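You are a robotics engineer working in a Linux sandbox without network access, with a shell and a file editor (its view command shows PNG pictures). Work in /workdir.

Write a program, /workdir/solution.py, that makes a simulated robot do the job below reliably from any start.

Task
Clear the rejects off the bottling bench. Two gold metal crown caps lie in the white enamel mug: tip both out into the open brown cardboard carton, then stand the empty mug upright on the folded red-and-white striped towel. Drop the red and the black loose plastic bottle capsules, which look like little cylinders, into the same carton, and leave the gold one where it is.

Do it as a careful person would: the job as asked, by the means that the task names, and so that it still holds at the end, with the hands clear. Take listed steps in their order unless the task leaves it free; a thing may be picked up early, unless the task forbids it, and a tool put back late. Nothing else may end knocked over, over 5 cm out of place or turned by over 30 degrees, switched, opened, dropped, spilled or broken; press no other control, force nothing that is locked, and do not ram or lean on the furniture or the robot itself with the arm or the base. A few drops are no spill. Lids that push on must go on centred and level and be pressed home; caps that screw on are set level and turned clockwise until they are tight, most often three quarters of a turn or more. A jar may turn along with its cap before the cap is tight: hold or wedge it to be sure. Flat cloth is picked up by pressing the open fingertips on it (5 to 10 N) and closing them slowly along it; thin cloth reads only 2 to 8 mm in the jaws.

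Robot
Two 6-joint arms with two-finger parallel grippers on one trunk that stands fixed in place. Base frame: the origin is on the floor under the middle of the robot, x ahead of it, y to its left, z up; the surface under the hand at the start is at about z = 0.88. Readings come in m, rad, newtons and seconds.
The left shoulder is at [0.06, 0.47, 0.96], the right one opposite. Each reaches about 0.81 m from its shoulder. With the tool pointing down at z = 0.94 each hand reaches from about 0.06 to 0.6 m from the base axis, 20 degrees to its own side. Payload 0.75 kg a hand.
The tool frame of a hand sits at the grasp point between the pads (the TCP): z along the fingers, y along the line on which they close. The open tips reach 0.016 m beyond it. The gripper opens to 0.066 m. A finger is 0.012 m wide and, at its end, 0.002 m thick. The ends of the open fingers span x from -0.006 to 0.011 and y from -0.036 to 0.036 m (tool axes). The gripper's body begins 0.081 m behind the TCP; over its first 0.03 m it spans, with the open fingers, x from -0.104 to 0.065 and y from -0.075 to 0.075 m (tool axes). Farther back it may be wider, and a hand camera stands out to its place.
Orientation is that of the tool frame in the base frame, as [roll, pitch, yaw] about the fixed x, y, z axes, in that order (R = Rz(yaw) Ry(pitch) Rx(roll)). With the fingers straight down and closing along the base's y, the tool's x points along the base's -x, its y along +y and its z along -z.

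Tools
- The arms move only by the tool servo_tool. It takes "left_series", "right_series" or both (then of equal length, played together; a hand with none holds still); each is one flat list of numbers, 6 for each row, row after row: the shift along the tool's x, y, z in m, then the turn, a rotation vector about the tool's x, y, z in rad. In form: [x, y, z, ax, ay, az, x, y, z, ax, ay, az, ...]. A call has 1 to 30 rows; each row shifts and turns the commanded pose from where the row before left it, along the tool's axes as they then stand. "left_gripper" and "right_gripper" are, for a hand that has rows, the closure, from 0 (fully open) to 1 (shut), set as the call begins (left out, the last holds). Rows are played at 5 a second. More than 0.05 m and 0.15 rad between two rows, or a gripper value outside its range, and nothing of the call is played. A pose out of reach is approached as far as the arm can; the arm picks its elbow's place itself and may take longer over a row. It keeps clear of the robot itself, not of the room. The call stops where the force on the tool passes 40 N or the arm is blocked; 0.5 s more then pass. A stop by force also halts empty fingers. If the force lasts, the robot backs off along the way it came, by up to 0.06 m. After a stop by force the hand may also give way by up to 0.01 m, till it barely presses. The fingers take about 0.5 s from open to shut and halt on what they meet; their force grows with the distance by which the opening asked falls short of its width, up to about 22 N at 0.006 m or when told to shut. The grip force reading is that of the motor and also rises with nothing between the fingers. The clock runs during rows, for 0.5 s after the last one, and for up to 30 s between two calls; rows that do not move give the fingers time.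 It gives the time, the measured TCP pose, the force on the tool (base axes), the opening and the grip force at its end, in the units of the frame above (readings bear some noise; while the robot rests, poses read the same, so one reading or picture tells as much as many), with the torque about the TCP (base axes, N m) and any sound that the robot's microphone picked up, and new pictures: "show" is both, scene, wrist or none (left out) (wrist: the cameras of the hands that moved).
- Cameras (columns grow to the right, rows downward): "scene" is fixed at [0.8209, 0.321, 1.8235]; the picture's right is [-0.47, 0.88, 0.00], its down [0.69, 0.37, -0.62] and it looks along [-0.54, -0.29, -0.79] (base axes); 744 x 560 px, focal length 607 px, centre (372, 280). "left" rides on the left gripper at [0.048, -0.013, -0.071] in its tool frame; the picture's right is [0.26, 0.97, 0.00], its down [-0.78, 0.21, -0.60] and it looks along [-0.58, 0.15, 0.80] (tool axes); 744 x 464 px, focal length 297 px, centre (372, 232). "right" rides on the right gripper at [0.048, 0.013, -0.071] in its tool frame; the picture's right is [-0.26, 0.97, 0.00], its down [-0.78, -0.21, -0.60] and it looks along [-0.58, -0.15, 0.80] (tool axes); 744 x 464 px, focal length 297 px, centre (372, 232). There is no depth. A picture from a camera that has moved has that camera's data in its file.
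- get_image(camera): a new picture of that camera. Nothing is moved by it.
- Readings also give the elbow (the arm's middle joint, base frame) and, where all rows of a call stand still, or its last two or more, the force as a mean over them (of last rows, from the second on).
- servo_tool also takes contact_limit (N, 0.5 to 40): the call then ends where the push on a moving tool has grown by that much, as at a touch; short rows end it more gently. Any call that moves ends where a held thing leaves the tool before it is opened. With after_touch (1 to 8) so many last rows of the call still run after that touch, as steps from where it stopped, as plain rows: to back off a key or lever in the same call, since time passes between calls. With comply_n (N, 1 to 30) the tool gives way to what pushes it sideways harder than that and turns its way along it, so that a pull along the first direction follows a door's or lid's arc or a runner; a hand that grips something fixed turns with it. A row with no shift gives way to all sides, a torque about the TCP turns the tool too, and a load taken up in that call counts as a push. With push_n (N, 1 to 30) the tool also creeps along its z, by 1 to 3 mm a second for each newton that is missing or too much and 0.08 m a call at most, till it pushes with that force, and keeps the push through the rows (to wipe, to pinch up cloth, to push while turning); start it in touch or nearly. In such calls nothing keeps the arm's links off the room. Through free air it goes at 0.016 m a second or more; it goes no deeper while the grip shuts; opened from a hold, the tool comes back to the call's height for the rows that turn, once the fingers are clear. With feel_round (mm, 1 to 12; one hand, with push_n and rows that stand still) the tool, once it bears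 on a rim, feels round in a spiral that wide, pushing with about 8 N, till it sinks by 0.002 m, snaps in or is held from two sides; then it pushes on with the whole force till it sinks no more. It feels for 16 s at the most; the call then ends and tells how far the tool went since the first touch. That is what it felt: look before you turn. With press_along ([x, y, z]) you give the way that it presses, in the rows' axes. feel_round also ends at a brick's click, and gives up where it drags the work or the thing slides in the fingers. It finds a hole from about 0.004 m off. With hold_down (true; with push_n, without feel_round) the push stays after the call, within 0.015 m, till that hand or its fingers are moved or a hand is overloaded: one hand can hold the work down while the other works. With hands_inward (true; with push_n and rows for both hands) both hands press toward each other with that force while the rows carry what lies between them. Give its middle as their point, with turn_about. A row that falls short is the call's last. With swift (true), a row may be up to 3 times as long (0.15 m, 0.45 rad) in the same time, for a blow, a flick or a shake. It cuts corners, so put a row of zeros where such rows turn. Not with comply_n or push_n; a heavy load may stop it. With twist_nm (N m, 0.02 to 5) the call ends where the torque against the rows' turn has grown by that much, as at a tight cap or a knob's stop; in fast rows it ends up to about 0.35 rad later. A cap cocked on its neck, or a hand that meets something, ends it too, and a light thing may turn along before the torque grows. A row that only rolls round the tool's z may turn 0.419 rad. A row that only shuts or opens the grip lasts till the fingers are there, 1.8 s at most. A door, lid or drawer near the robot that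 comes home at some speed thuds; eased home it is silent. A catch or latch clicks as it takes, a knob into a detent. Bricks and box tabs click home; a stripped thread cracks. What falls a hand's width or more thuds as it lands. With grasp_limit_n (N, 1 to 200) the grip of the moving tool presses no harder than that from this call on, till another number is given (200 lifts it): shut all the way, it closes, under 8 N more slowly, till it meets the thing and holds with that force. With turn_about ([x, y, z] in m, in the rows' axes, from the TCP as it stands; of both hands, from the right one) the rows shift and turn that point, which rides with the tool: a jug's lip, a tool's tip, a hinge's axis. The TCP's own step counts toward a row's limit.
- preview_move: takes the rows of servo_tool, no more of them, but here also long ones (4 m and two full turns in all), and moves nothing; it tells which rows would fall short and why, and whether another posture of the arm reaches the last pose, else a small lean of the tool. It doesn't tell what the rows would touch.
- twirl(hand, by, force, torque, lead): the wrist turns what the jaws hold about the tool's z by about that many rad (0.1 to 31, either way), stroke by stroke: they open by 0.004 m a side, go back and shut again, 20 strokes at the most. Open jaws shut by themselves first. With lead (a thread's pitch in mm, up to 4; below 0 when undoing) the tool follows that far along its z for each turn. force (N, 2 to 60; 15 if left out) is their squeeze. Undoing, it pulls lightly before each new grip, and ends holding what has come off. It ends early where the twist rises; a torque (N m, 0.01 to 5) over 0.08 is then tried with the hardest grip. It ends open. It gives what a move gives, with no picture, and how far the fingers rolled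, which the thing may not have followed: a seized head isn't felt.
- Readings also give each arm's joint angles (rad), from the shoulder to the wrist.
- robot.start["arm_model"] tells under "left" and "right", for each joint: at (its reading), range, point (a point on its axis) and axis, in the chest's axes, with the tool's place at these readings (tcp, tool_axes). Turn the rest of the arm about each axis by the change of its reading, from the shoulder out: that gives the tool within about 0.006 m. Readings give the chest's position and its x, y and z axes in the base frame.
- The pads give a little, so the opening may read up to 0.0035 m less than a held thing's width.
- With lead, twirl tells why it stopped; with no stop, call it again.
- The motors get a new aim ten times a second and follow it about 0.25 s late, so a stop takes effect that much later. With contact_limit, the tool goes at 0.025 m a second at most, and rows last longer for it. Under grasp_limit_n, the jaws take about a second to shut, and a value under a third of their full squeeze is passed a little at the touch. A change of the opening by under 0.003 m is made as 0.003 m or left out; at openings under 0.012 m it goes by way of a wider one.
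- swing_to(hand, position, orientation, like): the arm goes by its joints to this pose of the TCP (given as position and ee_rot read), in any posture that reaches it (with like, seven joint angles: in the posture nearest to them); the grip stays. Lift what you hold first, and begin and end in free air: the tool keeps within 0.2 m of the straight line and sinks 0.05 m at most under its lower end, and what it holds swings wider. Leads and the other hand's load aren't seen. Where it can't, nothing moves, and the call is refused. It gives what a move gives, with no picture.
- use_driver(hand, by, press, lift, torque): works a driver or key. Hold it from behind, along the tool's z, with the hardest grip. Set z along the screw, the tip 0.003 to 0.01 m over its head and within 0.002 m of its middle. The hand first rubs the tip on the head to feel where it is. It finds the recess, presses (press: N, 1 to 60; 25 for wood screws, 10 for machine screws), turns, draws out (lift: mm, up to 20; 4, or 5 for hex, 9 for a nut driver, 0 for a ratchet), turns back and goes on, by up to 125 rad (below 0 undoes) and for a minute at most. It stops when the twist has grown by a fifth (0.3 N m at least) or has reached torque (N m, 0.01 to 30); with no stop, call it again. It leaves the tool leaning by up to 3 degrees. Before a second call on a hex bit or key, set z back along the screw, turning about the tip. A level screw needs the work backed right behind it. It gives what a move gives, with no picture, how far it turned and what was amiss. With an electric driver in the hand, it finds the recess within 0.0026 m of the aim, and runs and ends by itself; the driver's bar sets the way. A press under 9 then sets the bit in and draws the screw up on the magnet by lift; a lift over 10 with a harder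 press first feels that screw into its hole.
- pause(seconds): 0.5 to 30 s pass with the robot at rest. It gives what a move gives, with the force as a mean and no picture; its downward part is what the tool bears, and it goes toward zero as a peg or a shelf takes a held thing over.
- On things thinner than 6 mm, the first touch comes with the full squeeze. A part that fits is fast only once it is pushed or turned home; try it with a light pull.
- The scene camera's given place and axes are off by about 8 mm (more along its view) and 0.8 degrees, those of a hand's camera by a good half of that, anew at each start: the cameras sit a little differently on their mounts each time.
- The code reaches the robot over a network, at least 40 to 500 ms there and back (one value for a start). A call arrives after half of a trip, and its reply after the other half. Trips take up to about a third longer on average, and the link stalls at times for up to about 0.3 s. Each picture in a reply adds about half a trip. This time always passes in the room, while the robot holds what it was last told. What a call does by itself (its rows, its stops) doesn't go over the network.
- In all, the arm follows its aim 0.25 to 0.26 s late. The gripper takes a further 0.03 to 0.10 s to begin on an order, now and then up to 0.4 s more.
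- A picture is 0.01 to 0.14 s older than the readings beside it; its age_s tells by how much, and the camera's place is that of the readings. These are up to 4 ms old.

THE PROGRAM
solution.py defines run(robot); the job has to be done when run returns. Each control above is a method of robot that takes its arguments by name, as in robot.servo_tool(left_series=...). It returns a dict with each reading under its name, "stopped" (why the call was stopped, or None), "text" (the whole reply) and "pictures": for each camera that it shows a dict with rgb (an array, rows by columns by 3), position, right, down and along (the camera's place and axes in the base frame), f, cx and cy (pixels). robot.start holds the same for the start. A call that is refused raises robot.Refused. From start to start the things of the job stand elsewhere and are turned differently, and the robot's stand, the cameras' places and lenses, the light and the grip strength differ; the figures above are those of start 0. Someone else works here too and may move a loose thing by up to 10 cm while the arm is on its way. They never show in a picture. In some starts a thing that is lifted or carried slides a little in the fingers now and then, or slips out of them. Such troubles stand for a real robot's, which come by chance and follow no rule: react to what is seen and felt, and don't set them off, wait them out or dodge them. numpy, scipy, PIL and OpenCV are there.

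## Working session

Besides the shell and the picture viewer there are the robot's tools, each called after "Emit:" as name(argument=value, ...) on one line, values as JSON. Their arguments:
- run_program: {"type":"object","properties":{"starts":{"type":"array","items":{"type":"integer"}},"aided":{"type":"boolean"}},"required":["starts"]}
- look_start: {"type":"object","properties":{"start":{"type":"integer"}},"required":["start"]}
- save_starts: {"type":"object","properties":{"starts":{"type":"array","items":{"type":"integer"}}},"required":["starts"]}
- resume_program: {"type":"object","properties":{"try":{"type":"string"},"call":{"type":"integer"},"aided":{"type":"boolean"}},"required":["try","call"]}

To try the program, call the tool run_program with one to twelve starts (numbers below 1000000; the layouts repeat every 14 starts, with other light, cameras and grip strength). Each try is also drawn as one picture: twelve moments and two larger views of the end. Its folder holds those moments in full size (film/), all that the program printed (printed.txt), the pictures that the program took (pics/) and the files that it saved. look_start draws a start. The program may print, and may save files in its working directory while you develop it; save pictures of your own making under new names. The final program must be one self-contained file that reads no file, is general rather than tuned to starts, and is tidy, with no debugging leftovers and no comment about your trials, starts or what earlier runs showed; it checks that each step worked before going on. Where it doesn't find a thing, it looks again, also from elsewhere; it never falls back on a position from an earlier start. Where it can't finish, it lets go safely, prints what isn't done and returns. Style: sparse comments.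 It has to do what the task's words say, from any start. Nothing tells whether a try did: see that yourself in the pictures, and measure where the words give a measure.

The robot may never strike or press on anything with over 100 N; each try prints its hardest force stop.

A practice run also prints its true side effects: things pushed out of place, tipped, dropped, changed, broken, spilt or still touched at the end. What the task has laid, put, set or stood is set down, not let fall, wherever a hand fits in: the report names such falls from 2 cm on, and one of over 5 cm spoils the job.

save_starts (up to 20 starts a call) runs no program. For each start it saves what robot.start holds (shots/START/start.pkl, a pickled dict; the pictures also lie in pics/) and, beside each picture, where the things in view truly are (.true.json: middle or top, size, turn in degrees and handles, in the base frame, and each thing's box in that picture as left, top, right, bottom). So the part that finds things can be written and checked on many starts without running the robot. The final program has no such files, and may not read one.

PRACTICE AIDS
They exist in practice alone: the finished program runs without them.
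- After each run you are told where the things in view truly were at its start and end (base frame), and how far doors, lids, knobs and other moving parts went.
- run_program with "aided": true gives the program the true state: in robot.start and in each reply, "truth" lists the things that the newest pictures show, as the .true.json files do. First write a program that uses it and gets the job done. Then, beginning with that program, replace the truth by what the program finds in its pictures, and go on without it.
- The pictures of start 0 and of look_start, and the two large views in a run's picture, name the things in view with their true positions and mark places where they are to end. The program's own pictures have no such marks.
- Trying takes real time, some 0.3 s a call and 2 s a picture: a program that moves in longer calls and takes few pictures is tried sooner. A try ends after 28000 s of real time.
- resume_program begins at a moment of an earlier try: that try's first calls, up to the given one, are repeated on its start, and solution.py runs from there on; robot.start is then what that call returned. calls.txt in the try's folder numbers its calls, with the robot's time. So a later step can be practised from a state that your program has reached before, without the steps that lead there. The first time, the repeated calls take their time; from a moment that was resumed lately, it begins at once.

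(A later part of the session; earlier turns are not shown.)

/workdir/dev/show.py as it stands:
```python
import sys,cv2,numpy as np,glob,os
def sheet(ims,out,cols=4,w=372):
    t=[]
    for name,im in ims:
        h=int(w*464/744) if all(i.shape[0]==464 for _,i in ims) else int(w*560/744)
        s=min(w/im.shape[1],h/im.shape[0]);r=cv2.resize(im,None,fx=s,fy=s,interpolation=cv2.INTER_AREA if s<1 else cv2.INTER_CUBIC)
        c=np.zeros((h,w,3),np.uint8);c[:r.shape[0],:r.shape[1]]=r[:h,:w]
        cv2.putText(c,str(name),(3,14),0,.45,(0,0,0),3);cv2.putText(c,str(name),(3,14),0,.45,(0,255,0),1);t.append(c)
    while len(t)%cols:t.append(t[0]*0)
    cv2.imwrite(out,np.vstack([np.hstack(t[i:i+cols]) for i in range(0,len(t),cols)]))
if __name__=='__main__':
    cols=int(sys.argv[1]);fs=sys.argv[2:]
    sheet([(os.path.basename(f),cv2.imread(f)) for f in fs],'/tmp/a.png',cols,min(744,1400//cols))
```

View /tmp/a.png

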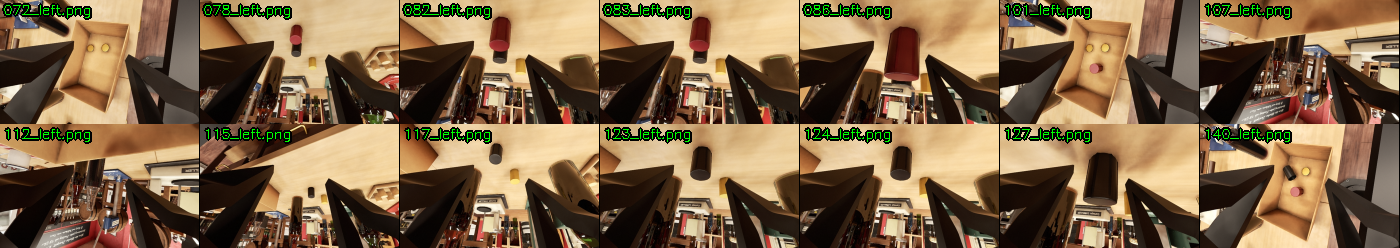

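Emit:
run_program(starts=[2012,2013,31416,52007,77123,104729,250001,999983])

```text
start 2012: the program ran to its end; ended at 201 s after 112 calls; force stops 0; side effects: none; picture: runs/029_start2012/film.png
truly, at the start (base frame, m): enamel mug middle [0.37, -0.215, 0.92], turned -90.0 degrees; empty waste carton middle [0.364, -0.02, 0.935], turned 179.0 degrees; crown cap middle [0.37, -0.183, 0.887], turned -90.0 degrees; folded tea towel middle [0.343, -0.542, 0.888], turned 15.0 degrees; shrink capsule middle [0.424, 0.24, 0.905], turned -24.0 degrees; shrink capsule middle [0.342, 0.35, 0.905], turned -96.0 degrees; corked bottle middle [0.56, 0.53, 1.03], turned -90.0 degrees; shrink capsule middle [0.56, 0.37, 0.905], turned -90.0 degrees; wooden box lid middle [0.56, -0.55, 0.885], turned -90.0 degrees; new cork middle [0.552, 0.635, 0.908], turned -34.0 degrees; corked bottle middle [0.545, 0.2, 1.03], turned -90.0 degrees; juice bottle middle [0.56, -0.22, 0.995], turned -90.0 degrees; new cork middle [0.552, 0.68, 0.908], turned -87.0 degrees; new cork middle [0.608, 0.635, 0.908], turned 125.0 degrees; new cork middle [0.552, 0.725, 0.908], turned -140.0 degrees; cork tray middle [0.58, 0.68, 0.891], turned -90.0 degrees
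truly, at the end (base frame, m): enamel mug middle [0.331, -0.548, 0.937], turned -169.0 degrees; empty waste carton middle [0.364, -0.02, 0.935], turned 179.0 degrees; crown cap middle [0.38, -0.083, 0.887], turned 159.0 degrees; crown cap middle [0.309, -0.055, 0.887], turned 67.0 degrees; folded tea towel middle [0.343, -0.542, 0.888], turned 15.0 degrees; shrink capsule middle [0.359, -0.022, 0.909], turned -47.0 degrees; shrink capsule middle [0.397, 0.008, 0.902], turned -45.0 degrees; corked bottle middle [0.56, 0.53, 1.03], turned -90.0 degrees; wooden box lid middle [0.56, -0.55, 0.885], turned -90.0 degrees; house wine bottle middle [0.55, 0.83, 1.03], turned -90.0 degrees; cork tray middle [0.58, 0.68, 0.891], turned -90.0 degrees; new cork middle [0.608, 0.635, 0.908], turned 125.0 degrees; new cork middle [0.608, 0.68, 0.908], turned -9.0 degrees; shrink capsule middle [0.56, 0.37, 0.905], turned -90.0 degrees; stoppers drawer middle [0.445, -0.69, 0.745], slid to 0.0 (shut 0.0, open 0.315); new cork middle [0.608, 0.725, 0.908], turned -105.0 degrees
truly, parts that move: ribbon drawer slides from 0 (shut) to 315 (open) mm: 0 at the start, 0 to 0 on the way, 0 at the end; sprung label roller slides from 0 (shut) to 22 (open) mm: -0 at the start, -0 to -0 on the way, -0 at the end; labeller roller arm turns from 0 (shut) to 52 (open) degrees: 0 at the start, 0 to 0 on the way, 0 at the end; stoppers drawer slides from 0 (shut) to 315 (open) mm: 0 at the start, 0 to 0 on the way, 0 at the end
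Done.

start 2013: the program ran to its end; ended at 172 s after 107 calls; force stops 0; side effects: none; picture: runs/029_start2013/film.png
truly, at the start (base frame, m): enamel mug middle [0.4, -0.152, 0.92], turned -90.0 degrees; empty waste carton middle [0.375, 0.12, 0.935], turned -62.0 degrees; crown cap middle [0.4, -0.12, 0.887], turned -90.0 degrees; folded tea towel middle [0.41, -0.389, 0.888], turned -91.0 degrees; shrink capsule middle [0.451, 0.34, 0.905], turned 156.0 degrees; shrink capsule middle [0.382, 0.44, 0.905], turned -75.0 degrees; corked bottle middle [0.59, 0.593, 1.03], turned -90.0 degrees; corked bottle middle [0.575, 0.263, 1.03], turned -90.0 degrees; shrink capsule middle [0.59, 0.433, 0.905], turned -90.0 degrees; wooden box lid middle [0.59, -0.487, 0.885], turned -90.0 degrees; new cork middle [0.582, 0.698, 0.908], turned -34.0 degrees
truly, at the end (base frame, m): enamel mug middle [0.396, -0.403, 0.937], turned -139.0 degrees; empty waste carton middle [0.375, 0.12, 0.935], turned -62.0 degrees; crown cap middle [0.417, 0.18, 0.887], turned 27.0 degrees; crown cap middle [0.344, 0.014, 0.9], turned 109.0 degrees; folded tea towel middle [0.41, -0.389, 0.888], turned -91.0 degrees; shrink capsule middle [0.372, 0.12, 0.909], turned -156.0 degrees; shrink capsule middle [0.356, 0.162, 0.909], turned -116.0 degrees; corked bottle middle [0.59, 0.593, 1.03], turned -90.0 degrees; wooden box lid middle [0.59, -0.487, 0.885], turned -90.0 degrees; shrink capsule middle [0.59, 0.433, 0.905], turned -90.0 degrees; stoppers drawer middle [0.445, -0.59, 0.745], slid to 0.0 (shut 0.0, open 0.315); wooden box lid middle [0.58, -0.797, 0.905], turned -89.0 degrees; wooden box lid middle [0.58, -0.797, 0.895], turned -91.0 degrees
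truly, parts that move: stoppers drawer slides from 0 (shut) to 315 (open) mm: 0 at the start, 0 to 0 on the way, 0 at the end; sprung label roller slides from 0 (shut) to 22 (open) mm: -0 at the start, -0 to -0 on the way, -0 at the end; labeller roller arm turns from 0 (shut) to 52 (open) degrees: 0 at the start, 0 to 0 on the way, 0 at the end; labeller turntable turns from 0 (shut) to 360 (open) degrees: 0 at the start, 0 to 0 on the way, 0 at the end
Only one cap is in sight in the carton; the other may be hidden there.
Done.

start 31416: the program ran to its end; ended at 229 s after 120 calls; force stops 0; side effects: none; picture: runs/029_start31416/film.png
truly, at the start (base frame, m): enamel mug middle [0.339, -0.165, 0.92], turned -90.0 degrees; empty waste carton middle [0.338, 0.059, 0.935], turned -177.0 degrees; crown cap middle [0.339, -0.133, 0.887], turned -90.0 degrees; folded tea towel middle [0.328, -0.448, 0.888], turned -17.0 degrees; shrink capsule middle [0.277, 0.397, 0.905], turned 156.0 degrees; shrink capsule middle [0.444, 0.337, 0.905], turned -2.0 degrees; corked bottle middle [0.529, 0.58, 1.03], turned -90.0 degrees; shrink capsule middle [0.529, 0.42, 0.905], turned -90.0 degrees; corked bottle middle [0.514, 0.25, 1.03], turned -90.0 degrees; wooden box lid middle [0.529, -0.5, 0.885], turned -90.0 degrees; new cork middle [0.521, 0.685, 0.908], turned -34.0 degrees; juice bottle middle [0.529, -0.17, 0.995], turned -90.0 degrees; new cork middle [0.577, 0.685, 0.908], turned 125.0 degrees
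truly, at the end (base frame, m): enamel mug middle [0.322, -0.449, 0.937], turned -156.0 degrees; empty waste carton middle [0.338, 0.059, 0.935], turned -177.0 degrees; crown cap middle [0.38, -0.004, 0.887], turned -165.0 degrees; crown cap middle [0.25, 0.057, 0.887], turned -108.0 degrees; folded tea towel middle [0.328, -0.448, 0.888], turned -17.0 degrees; shrink capsule middle [0.339, 0.072, 0.909], turned 122.0 degrees; shrink capsule middle [0.299, 0.077, 0.909], turned -42.0 degrees; corked bottle middle [0.529, 0.58, 1.03], turned -90.0 degrees; wooden box lid middle [0.529, -0.5, 0.885], turned -90.0 degrees; shrink capsule middle [0.529, 0.42, 0.905], turned -90.0 degrees; new cork middle [0.577, 0.685, 0.908], turned 125.0 degrees; wooden box lid middle [0.519, -0.81, 0.905], turned -89.0 degrees; cork tray middle [0.549, 0.73, 0.891], turned -90.0 degrees; wooden box lid middle [0.519, -0.81, 0.895], turned -91.0 degrees; wooden box lid middle [0.519, -0.81, 0.885], turned -89.0 degrees; new cork middle [0.577, 0.73, 0.908], turned -9.0 degrees
truly, parts that move: stoppers drawer slides from 0 (shut) to 315 (open) mm: 0 at the start, 0 to 0 on the way, 0 at the end; sprung label roller slides from 0 (shut) to 22 (open) mm: -0 at the start, -0 to -0 on the way, -0 at the end; ribbon drawer slides from 0 (shut) to 315 (open) mm: 0 at the start, 0 to 0 on the way, 0 at the end; corks drawer slides from 0 (shut) to 315 (open) mm: 0 at the start, 0 to 0 on the way, 0 at the end; labeller roller arm turns from 0 (shut) to 52 (open) degrees: 0 at the start, 0 to 0 on the way, 0 at the end
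Done.

start 52007: the program ran to its end; ended at 186 s after 99 calls; force stops 0; side effects: none; picture: runs/029_start52007/film.png
truly, at the start (base frame, m): enamel mug middle [0.4, -0.152, 0.92], turned -90.0 degrees; empty waste carton middle [0.375, 0.12, 0.935], turned -62.0 degrees; crown cap middle [0.4, -0.12, 0.887], turned -90.0 degrees; crown cap middle [0.4, -0.154, 0.887], turned -90.0 degrees; folded tea towel middle [0.41, -0.389, 0.888], turned -91.0 degrees; shrink capsule middle [0.451, 0.34, 0.905], turned 156.0 degrees; shrink capsule middle [0.382, 0.44, 0.905], turned -75.0 degrees; corked bottle middle [0.59, 0.593, 1.03], turned -90.0 degrees; corked bottle middle [0.575, 0.263, 1.03], turned -90.0 degrees; shrink capsule middle [0.59, 0.433, 0.905], turned -90.0 degrees; wooden box lid middle [0.59, -0.487, 0.885], turned -90.0 degrees; new cork middle [0.582, 0.698, 0.908], turned -34.0 degrees; ribbon drawer middle [0.445, 0.37, 0.745], slid to 0.0 (shut 0.0, open 0.315)
truly, at the end (base frame, m): enamel mug middle [0.402, -0.396, 0.937], turned -140.0 degrees; empty waste carton middle [0.375, 0.12, 0.935], turned -62.0 degrees; crown cap middle [0.401, 0.059, 0.887], turned -171.0 degrees; crown cap middle [0.353, 0.135, 0.887], turned 76.0 degrees; folded tea towel middle [0.41, -0.389, 0.888], turned -91.0 degrees; shrink capsule middle [0.426, 0.124, 0.902], turned 66.0 degrees; shrink capsule middle [0.411, 0.09, 0.902], turned -114.0 degrees; corked bottle middle [0.59, 0.593, 1.03], turned -90.0 degrees; wooden box lid middle [0.59, -0.487, 0.885], turned -90.0 degrees; shrink capsule middle [0.59, 0.433, 0.905], turned -90.0 degrees; stoppers drawer middle [0.445, -0.59, 0.745], slid to 0.0 (shut 0.0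, open 0.315); wooden box lid middle [0.58, -0.797, 0.905], turned -89.0 degrees; wooden box lid middle [0.58, -0.797, 0.895], turned -91.0 degrees
truly, parts that move: ribbon drawer slides from 0 (shut) to 315 (open) mm: 0 at the start, 0 to 0 on the way, 0 at the end; stoppers drawer slides from 0 (shut) to 315 (open) mm: 0 at the start, 0 to 0 on the way, 0 at the end; sprung label roller slides from 0 (shut) to 22 (open) mm: -0 at the start, -0 to -0 on the way, -0 at the end; labeller roller arm turns from 0 (shut) to 52 (open) degrees: 0 at the start, 0 to 0 on the way, 0 at the end; labeller turntable turns from 0 (shut) to 360 (open) degrees: 0 at the start, 0 to 0 on the way, 0 at the end
Done.

start 77123: the program ran to its end; ended at 185 s after 105 calls; force stops 0; side effects: none; picture: runs/029_start77123/film.png
truly, at the start (base frame, m): enamel mug middle [0.4, -0.152, 0.92], turned -90.0 degrees; empty waste carton middle [0.375, 0.12, 0.935], turned -62.0 degrees; crown cap middle [0.4, -0.12, 0.887], turned -90.0 degrees; crown cap middle [0.4, -0.154, 0.887], turned -90.0 degrees; folded tea towel middle [0.41, -0.389, 0.888], turned -91.0 degrees; shrink capsule middle [0.451, 0.34, 0.905], turned 156.0 degrees; shrink capsule middle [0.382, 0.44, 0.905], turned -75.0 degrees; corked bottle middle [0.59, 0.593, 1.03], turned -90.0 degrees; corked bottle middle [0.575, 0.263, 1.03], turned -90.0 degrees; shrink capsule middle [0.59, 0.433, 0.905], turned -90.0 degrees; wooden box lid middle [0.59, -0.487, 0.885], turned -90.0 degrees; new cork middle [0.582, 0.698, 0.908], turned -34.0 degrees
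truly, at the end (base frame, m): enamel mug middle [0.405, -0.398, 0.937], turned -139.0 degrees; empty waste carton middle [0.375, 0.12, 0.935], turned -62.0 degrees; crown cap middle [0.313, 0.192, 0.887], turned 96.0 degrees; crown cap middle [0.463, 0.085, 0.887], turned 36.0 degrees; folded tea towel middle [0.41, -0.389, 0.888], turned -91.0 degrees; shrink capsule middle [0.378, 0.119, 0.909], turned -157.0 degrees; shrink capsule middle [0.358, 0.158, 0.909], turned -116.0 degrees; corked bottle middle [0.59, 0.593, 1.03], turned -90.0 degrees; wooden box lid middle [0.59, -0.487, 0.885], turned -90.0 degrees; shrink capsule middle [0.59, 0.433, 0.905], turned -90.0 degrees; stoppers drawer middle [0.445, -0.59, 0.745], slid to 0.0 (shut 0.0, open 0.315); wooden box lid middle [0.58, -0.797, 0.905], turned -89.0 degrees; wooden box lid middle [0.58, -0.797, 0.895], turned -91.0 degrees
truly, parts that move: stoppers drawer slides from 0 (shut) to 315 (open) mm: 0 at the start, 0 to 0 on the way, 0 at the end; ribbon drawer slides from 0 (shut) to 315 (open) mm: 0 at the start, 0 to 0 on the way, 0 at the end; sprung label roller slides from 0 (shut) to 22 (open) mm: -0 at the start, -0 to -0 on the way, -0 at the end; labeller roller arm turns from 0 (shut) to 52 (open) degrees: 0 at the start, 0 to 0 on the way, 0 at the end; labeller turntable turns from 0 (shut) to 360 (open) degrees: 0 at the start, 0 to 0 on the way, 0 at the end
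Done.

start 104729: the program ran to its end; ended at 221 s after 113 calls; force stops 0; side effects: none; picture: runs/029_start104729/film.png
truly, at the start (base frame, m): enamel mug middle [0.45, -0.271, 0.92], turned -90.0 degrees; empty waste carton middle [0.428, -0.042, 0.935], turned 83.0 degrees; crown cap middle [0.45, -0.239, 0.887], turned -90.0 degrees; folded tea towel middle [0.452, -0.556, 0.888], turned 140.0 degrees; shrink capsule middle [0.475, 0.28, 0.905], turned -34.0 degrees; shrink capsule middle [0.535, 0.266, 0.905], turned -78.0 degrees; corked bottle middle [0.64, 0.474, 1.03], turned -90.0 degrees; new cork middle [0.632, 0.579, 0.908], turned -34.0 degrees; juice bottle middle [0.64, -0.276, 0.995], turned -90.0 degrees; new cork middle [0.632, 0.624, 0.908], turned -87.0 degrees
truly, at the end (base frame, m): enamel mug middle [0.44, -0.565, 0.937], turned -162.0 degrees; empty waste carton middle [0.428, -0.042, 0.935], turned 83.0 degrees; crown cap middle [0.388, -0.019, 0.887], turned 51.0 degrees; crown cap middle [0.43, -0.07, 0.887], turned 174.0 degrees; folded tea towel middle [0.452, -0.556, 0.888], turned 140.0 degrees; shrink capsule middle [0.436, -0.024, 0.909], turned -80.0 degrees; shrink capsule middle [0.466, -0.072, 0.911], turned -110.0 degrees; corked bottle middle [0.64, 0.474, 1.03], turned -90.0 degrees; house wine bottle middle [0.63, 0.774, 1.03], turned -90.0 degrees; wooden box lid middle [0.64, -0.606, 0.885], turned -90.0 degrees
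truly, parts that move: cloths drawer slides from 0 (shut) to 315 (open) mm: 0 at the start, 0 to 0 on the way, 0 at the end; sprung label roller slides from 0 (shut) to 22 (open) mm: -0 at the start, -0 to -0 on the way, -0 at the end; ribbon drawer slides from 0 (shut) to 315 (open) mm: 0 at the start, 0 to 0 on the way, 0 at the end; labeller roller arm turns from 0 (shut) to 52 (open) degrees: 0 at the start, 0 to 0 on the way, 0 at the end; labeller turntable turns from 0 (shut) to 360 (open) degrees: 0 at the start, 0 to 0 on the way, 0 at the end; bottle labeller crank turns from 0 (shut) to 360 (open) degrees: 0 at the start, 0 to 0 on the way, 0 at the end
Done.

start 250001: the program ran to its end; ended at 230 s after 119 calls; force stops 0; side effects: none; picture: runs/029_start250001/film.png
truly, at the start (base frame, m): enamel mug middle [0.4, -0.183, 0.92], turned -90.0 degrees; empty waste carton middle [0.52, 0.069, 0.935], turned 168.0 degrees; crown cap middle [0.4, -0.151, 0.887], turned -90.0 degrees; folded tea towel middle [0.346, -0.461, 0.888], turned 41.0 degrees; shrink capsule middle [0.378, 0.236, 0.905], turned -104.0 degrees; shrink capsule middle [0.41, 0.321, 0.905], turned 47.0 degrees; corked bottle middle [0.59, 0.562, 1.03], turned -90.0 degrees; shrink capsule middle [0.59, 0.402, 0.905], turned -90.0 degrees; wooden box lid middle [0.59, -0.518, 0.885], turned -90.0 degrees; corked bottle middle [0.575, 0.232, 1.03], turned -90.0 degrees; new cork middle [0.582, 0.667, 0.908], turned -34.0 degrees; new cork middle [0.582, 0.712, 0.908], turned -87.0 degrees; juice bottle middle [0.59, -0.188, 0.995], turned -90.0 degrees
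truly, at the end (base frame, m): enamel mug middle [0.336, -0.461, 0.937], turned -152.0 degrees; empty waste carton middle [0.52, 0.069, 0.935], turned 168.0 degrees; crown cap middle [0.492, 0.057, 0.887], turned 59.0 degrees; crown cap middle [0.534, 0.018, 0.887], turned 54.0 degrees; folded tea towel middle [0.346, -0.461, 0.888], turned 41.0 degrees; shrink capsule middle [0.547, 0.094, 0.902], turned 129.0 degrees; shrink capsule middle [0.48, 0.109, 0.902], turned 2.0 degrees; corked bottle middle [0.59, 0.562, 1.03], turned -90.0 degrees; wooden box lid middle [0.59, -0.518, 0.885], turned -90.0 degrees; stoppers drawer middle [0.445, -0.69, 0.745], slid to 0.0 (shut 0.0, open 0.315); shrink capsule middle [0.59, 0.402, 0.905], turned -90.0 degrees; house wine bottle middle [0.58, 0.862, 1.03], turned -90.0 degrees
truly, parts that move: corks drawer slides from 0 (shut) to 315 (open) mm: 0 at the start, 0 to 0 on the way, 0 at the end; stoppers drawer slides from 0 (shut) to 315 (open) mm: 0 at the start, 0 to 0 on the way, 0 at the end; sprung label roller slides from 0 (shut) to 22 (open) mm: -0 at the start, -0 to -0 on the way, -0 at the end; labeller roller arm turns from 0 (shut) to 52 (open) degrees: 0 at the start, 0 to 0 on the way, 0 at the end; labeller turntable turns from 0 (shut) to 360 (open) degrees: 0 at the start, 0 to 0 on the way, 0 at the end; bottle labeller crank turns from 0 (shut) to 360 (open) degrees: 0 at the start, 0 to 0 on the way, 0 at the end
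Done.

start 999983: the program ran to its end; ended at 180 s after 103 calls; force stops 0; side effects: none; picture: runs/029_start999983/film.png
truly, at the start (base frame, m): enamel mug middle [0.512, -0.215, 0.92], turned -90.0 degrees; empty waste carton middle [0.445, 0.067, 0.935], turned -19.0 degrees; crown cap middle [0.512, -0.183, 0.887], turned -90.0 degrees; folded tea towel middle [0.485, -0.454, 0.888], turned 95.0 degrees; shrink capsule middle [0.508, 0.335, 0.905], turned -14.0 degrees; shrink capsule middle [0.542, 0.257, 0.905], turned -162.0 degrees; corked bottle middle [0.702, 0.53, 1.03], turned -90.0 degrees
truly, at the end (base frame, m): enamel mug middle [0.478, -0.468, 0.937], turned -150.0 degrees; empty waste carton middle [0.445, 0.067, 0.935], turned -19.0 degrees; crown cap middle [0.423, 0.059, 0.887], turned 40.0 degrees; crown cap middle [0.439, 0.079, 0.892], turned 165.0 degrees; folded tea towel middle [0.485, -0.454, 0.888], turned 95.0 degrees; shrink capsule middle [0.487, 0.051, 0.902], turned -110.0 degrees; shrink capsule middle [0.401, 0.063, 0.908], turned -8.0 degrees
truly, parts that move: cloths drawer slides from 0 (shut) to 315 (open) mm: 0 at the start, 0 to 0 on the way, 0 at the end; bottle labeller crank turns from 0 (shut) to 360 (open) degrees: 0 at the start, 0 to 0 on the way, 0 at the end; ribbon drawer slides from 0 (shut) to 315 (open) mm: 0 at the start, 0 to 0 on the way, 0 at the end; sprung label roller slides from 0 (shut) to 22 (open) mm: -0 at the start, -0 to -0 on the way, -0 at the end; labeller roller arm turns from 0 (shut) to 52 (open) degrees: 0 at the start, 0 to 0 on the way, 0 at the end; labeller turntable turns from 0 (shut) to 360 (open) degrees: 0 at the start, 0 to 0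 on the way, 0 at the end
Only one cap is in sight in the carton; the other may be hidden there.
Done.
```

```bash
cd /workdir; cmp solution.py runs/029_start2013/solution.py && cmp solution.py runs/028_start2000/solution.py && echo same; for d in runs/029_*; do echo -n "${d#*start}: R$(ls $d/pics/*_right.png | wc -l) L$(ls $d/pics/*_left.png | wc -l); "; done; L=$(ls runs/029_start2013/pics/*_left.png); python3 dev/show.py 3 $(echo "$L" | sed -n '2p') $(echo "$L" | tail -1) $(ls runs/029_start2013/film/* | tail -1)
```

```text
same
104729: R10 L12; 2012: R10 L13; 2013: R10 L13; 250001: R10 L12; 31416: R10 L12; 52007: R10 L12; 77123: R10 L13; 999983: R10 L13; 
```

View /tmp/a.png

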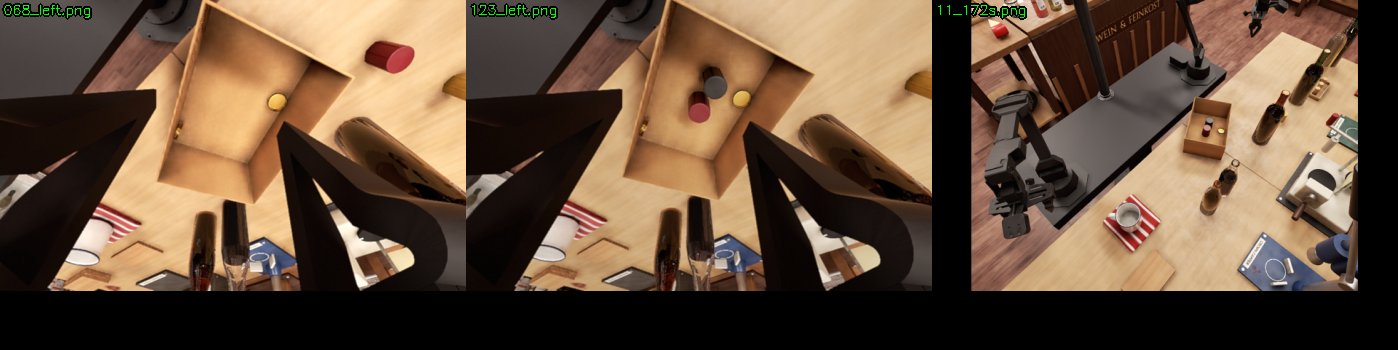

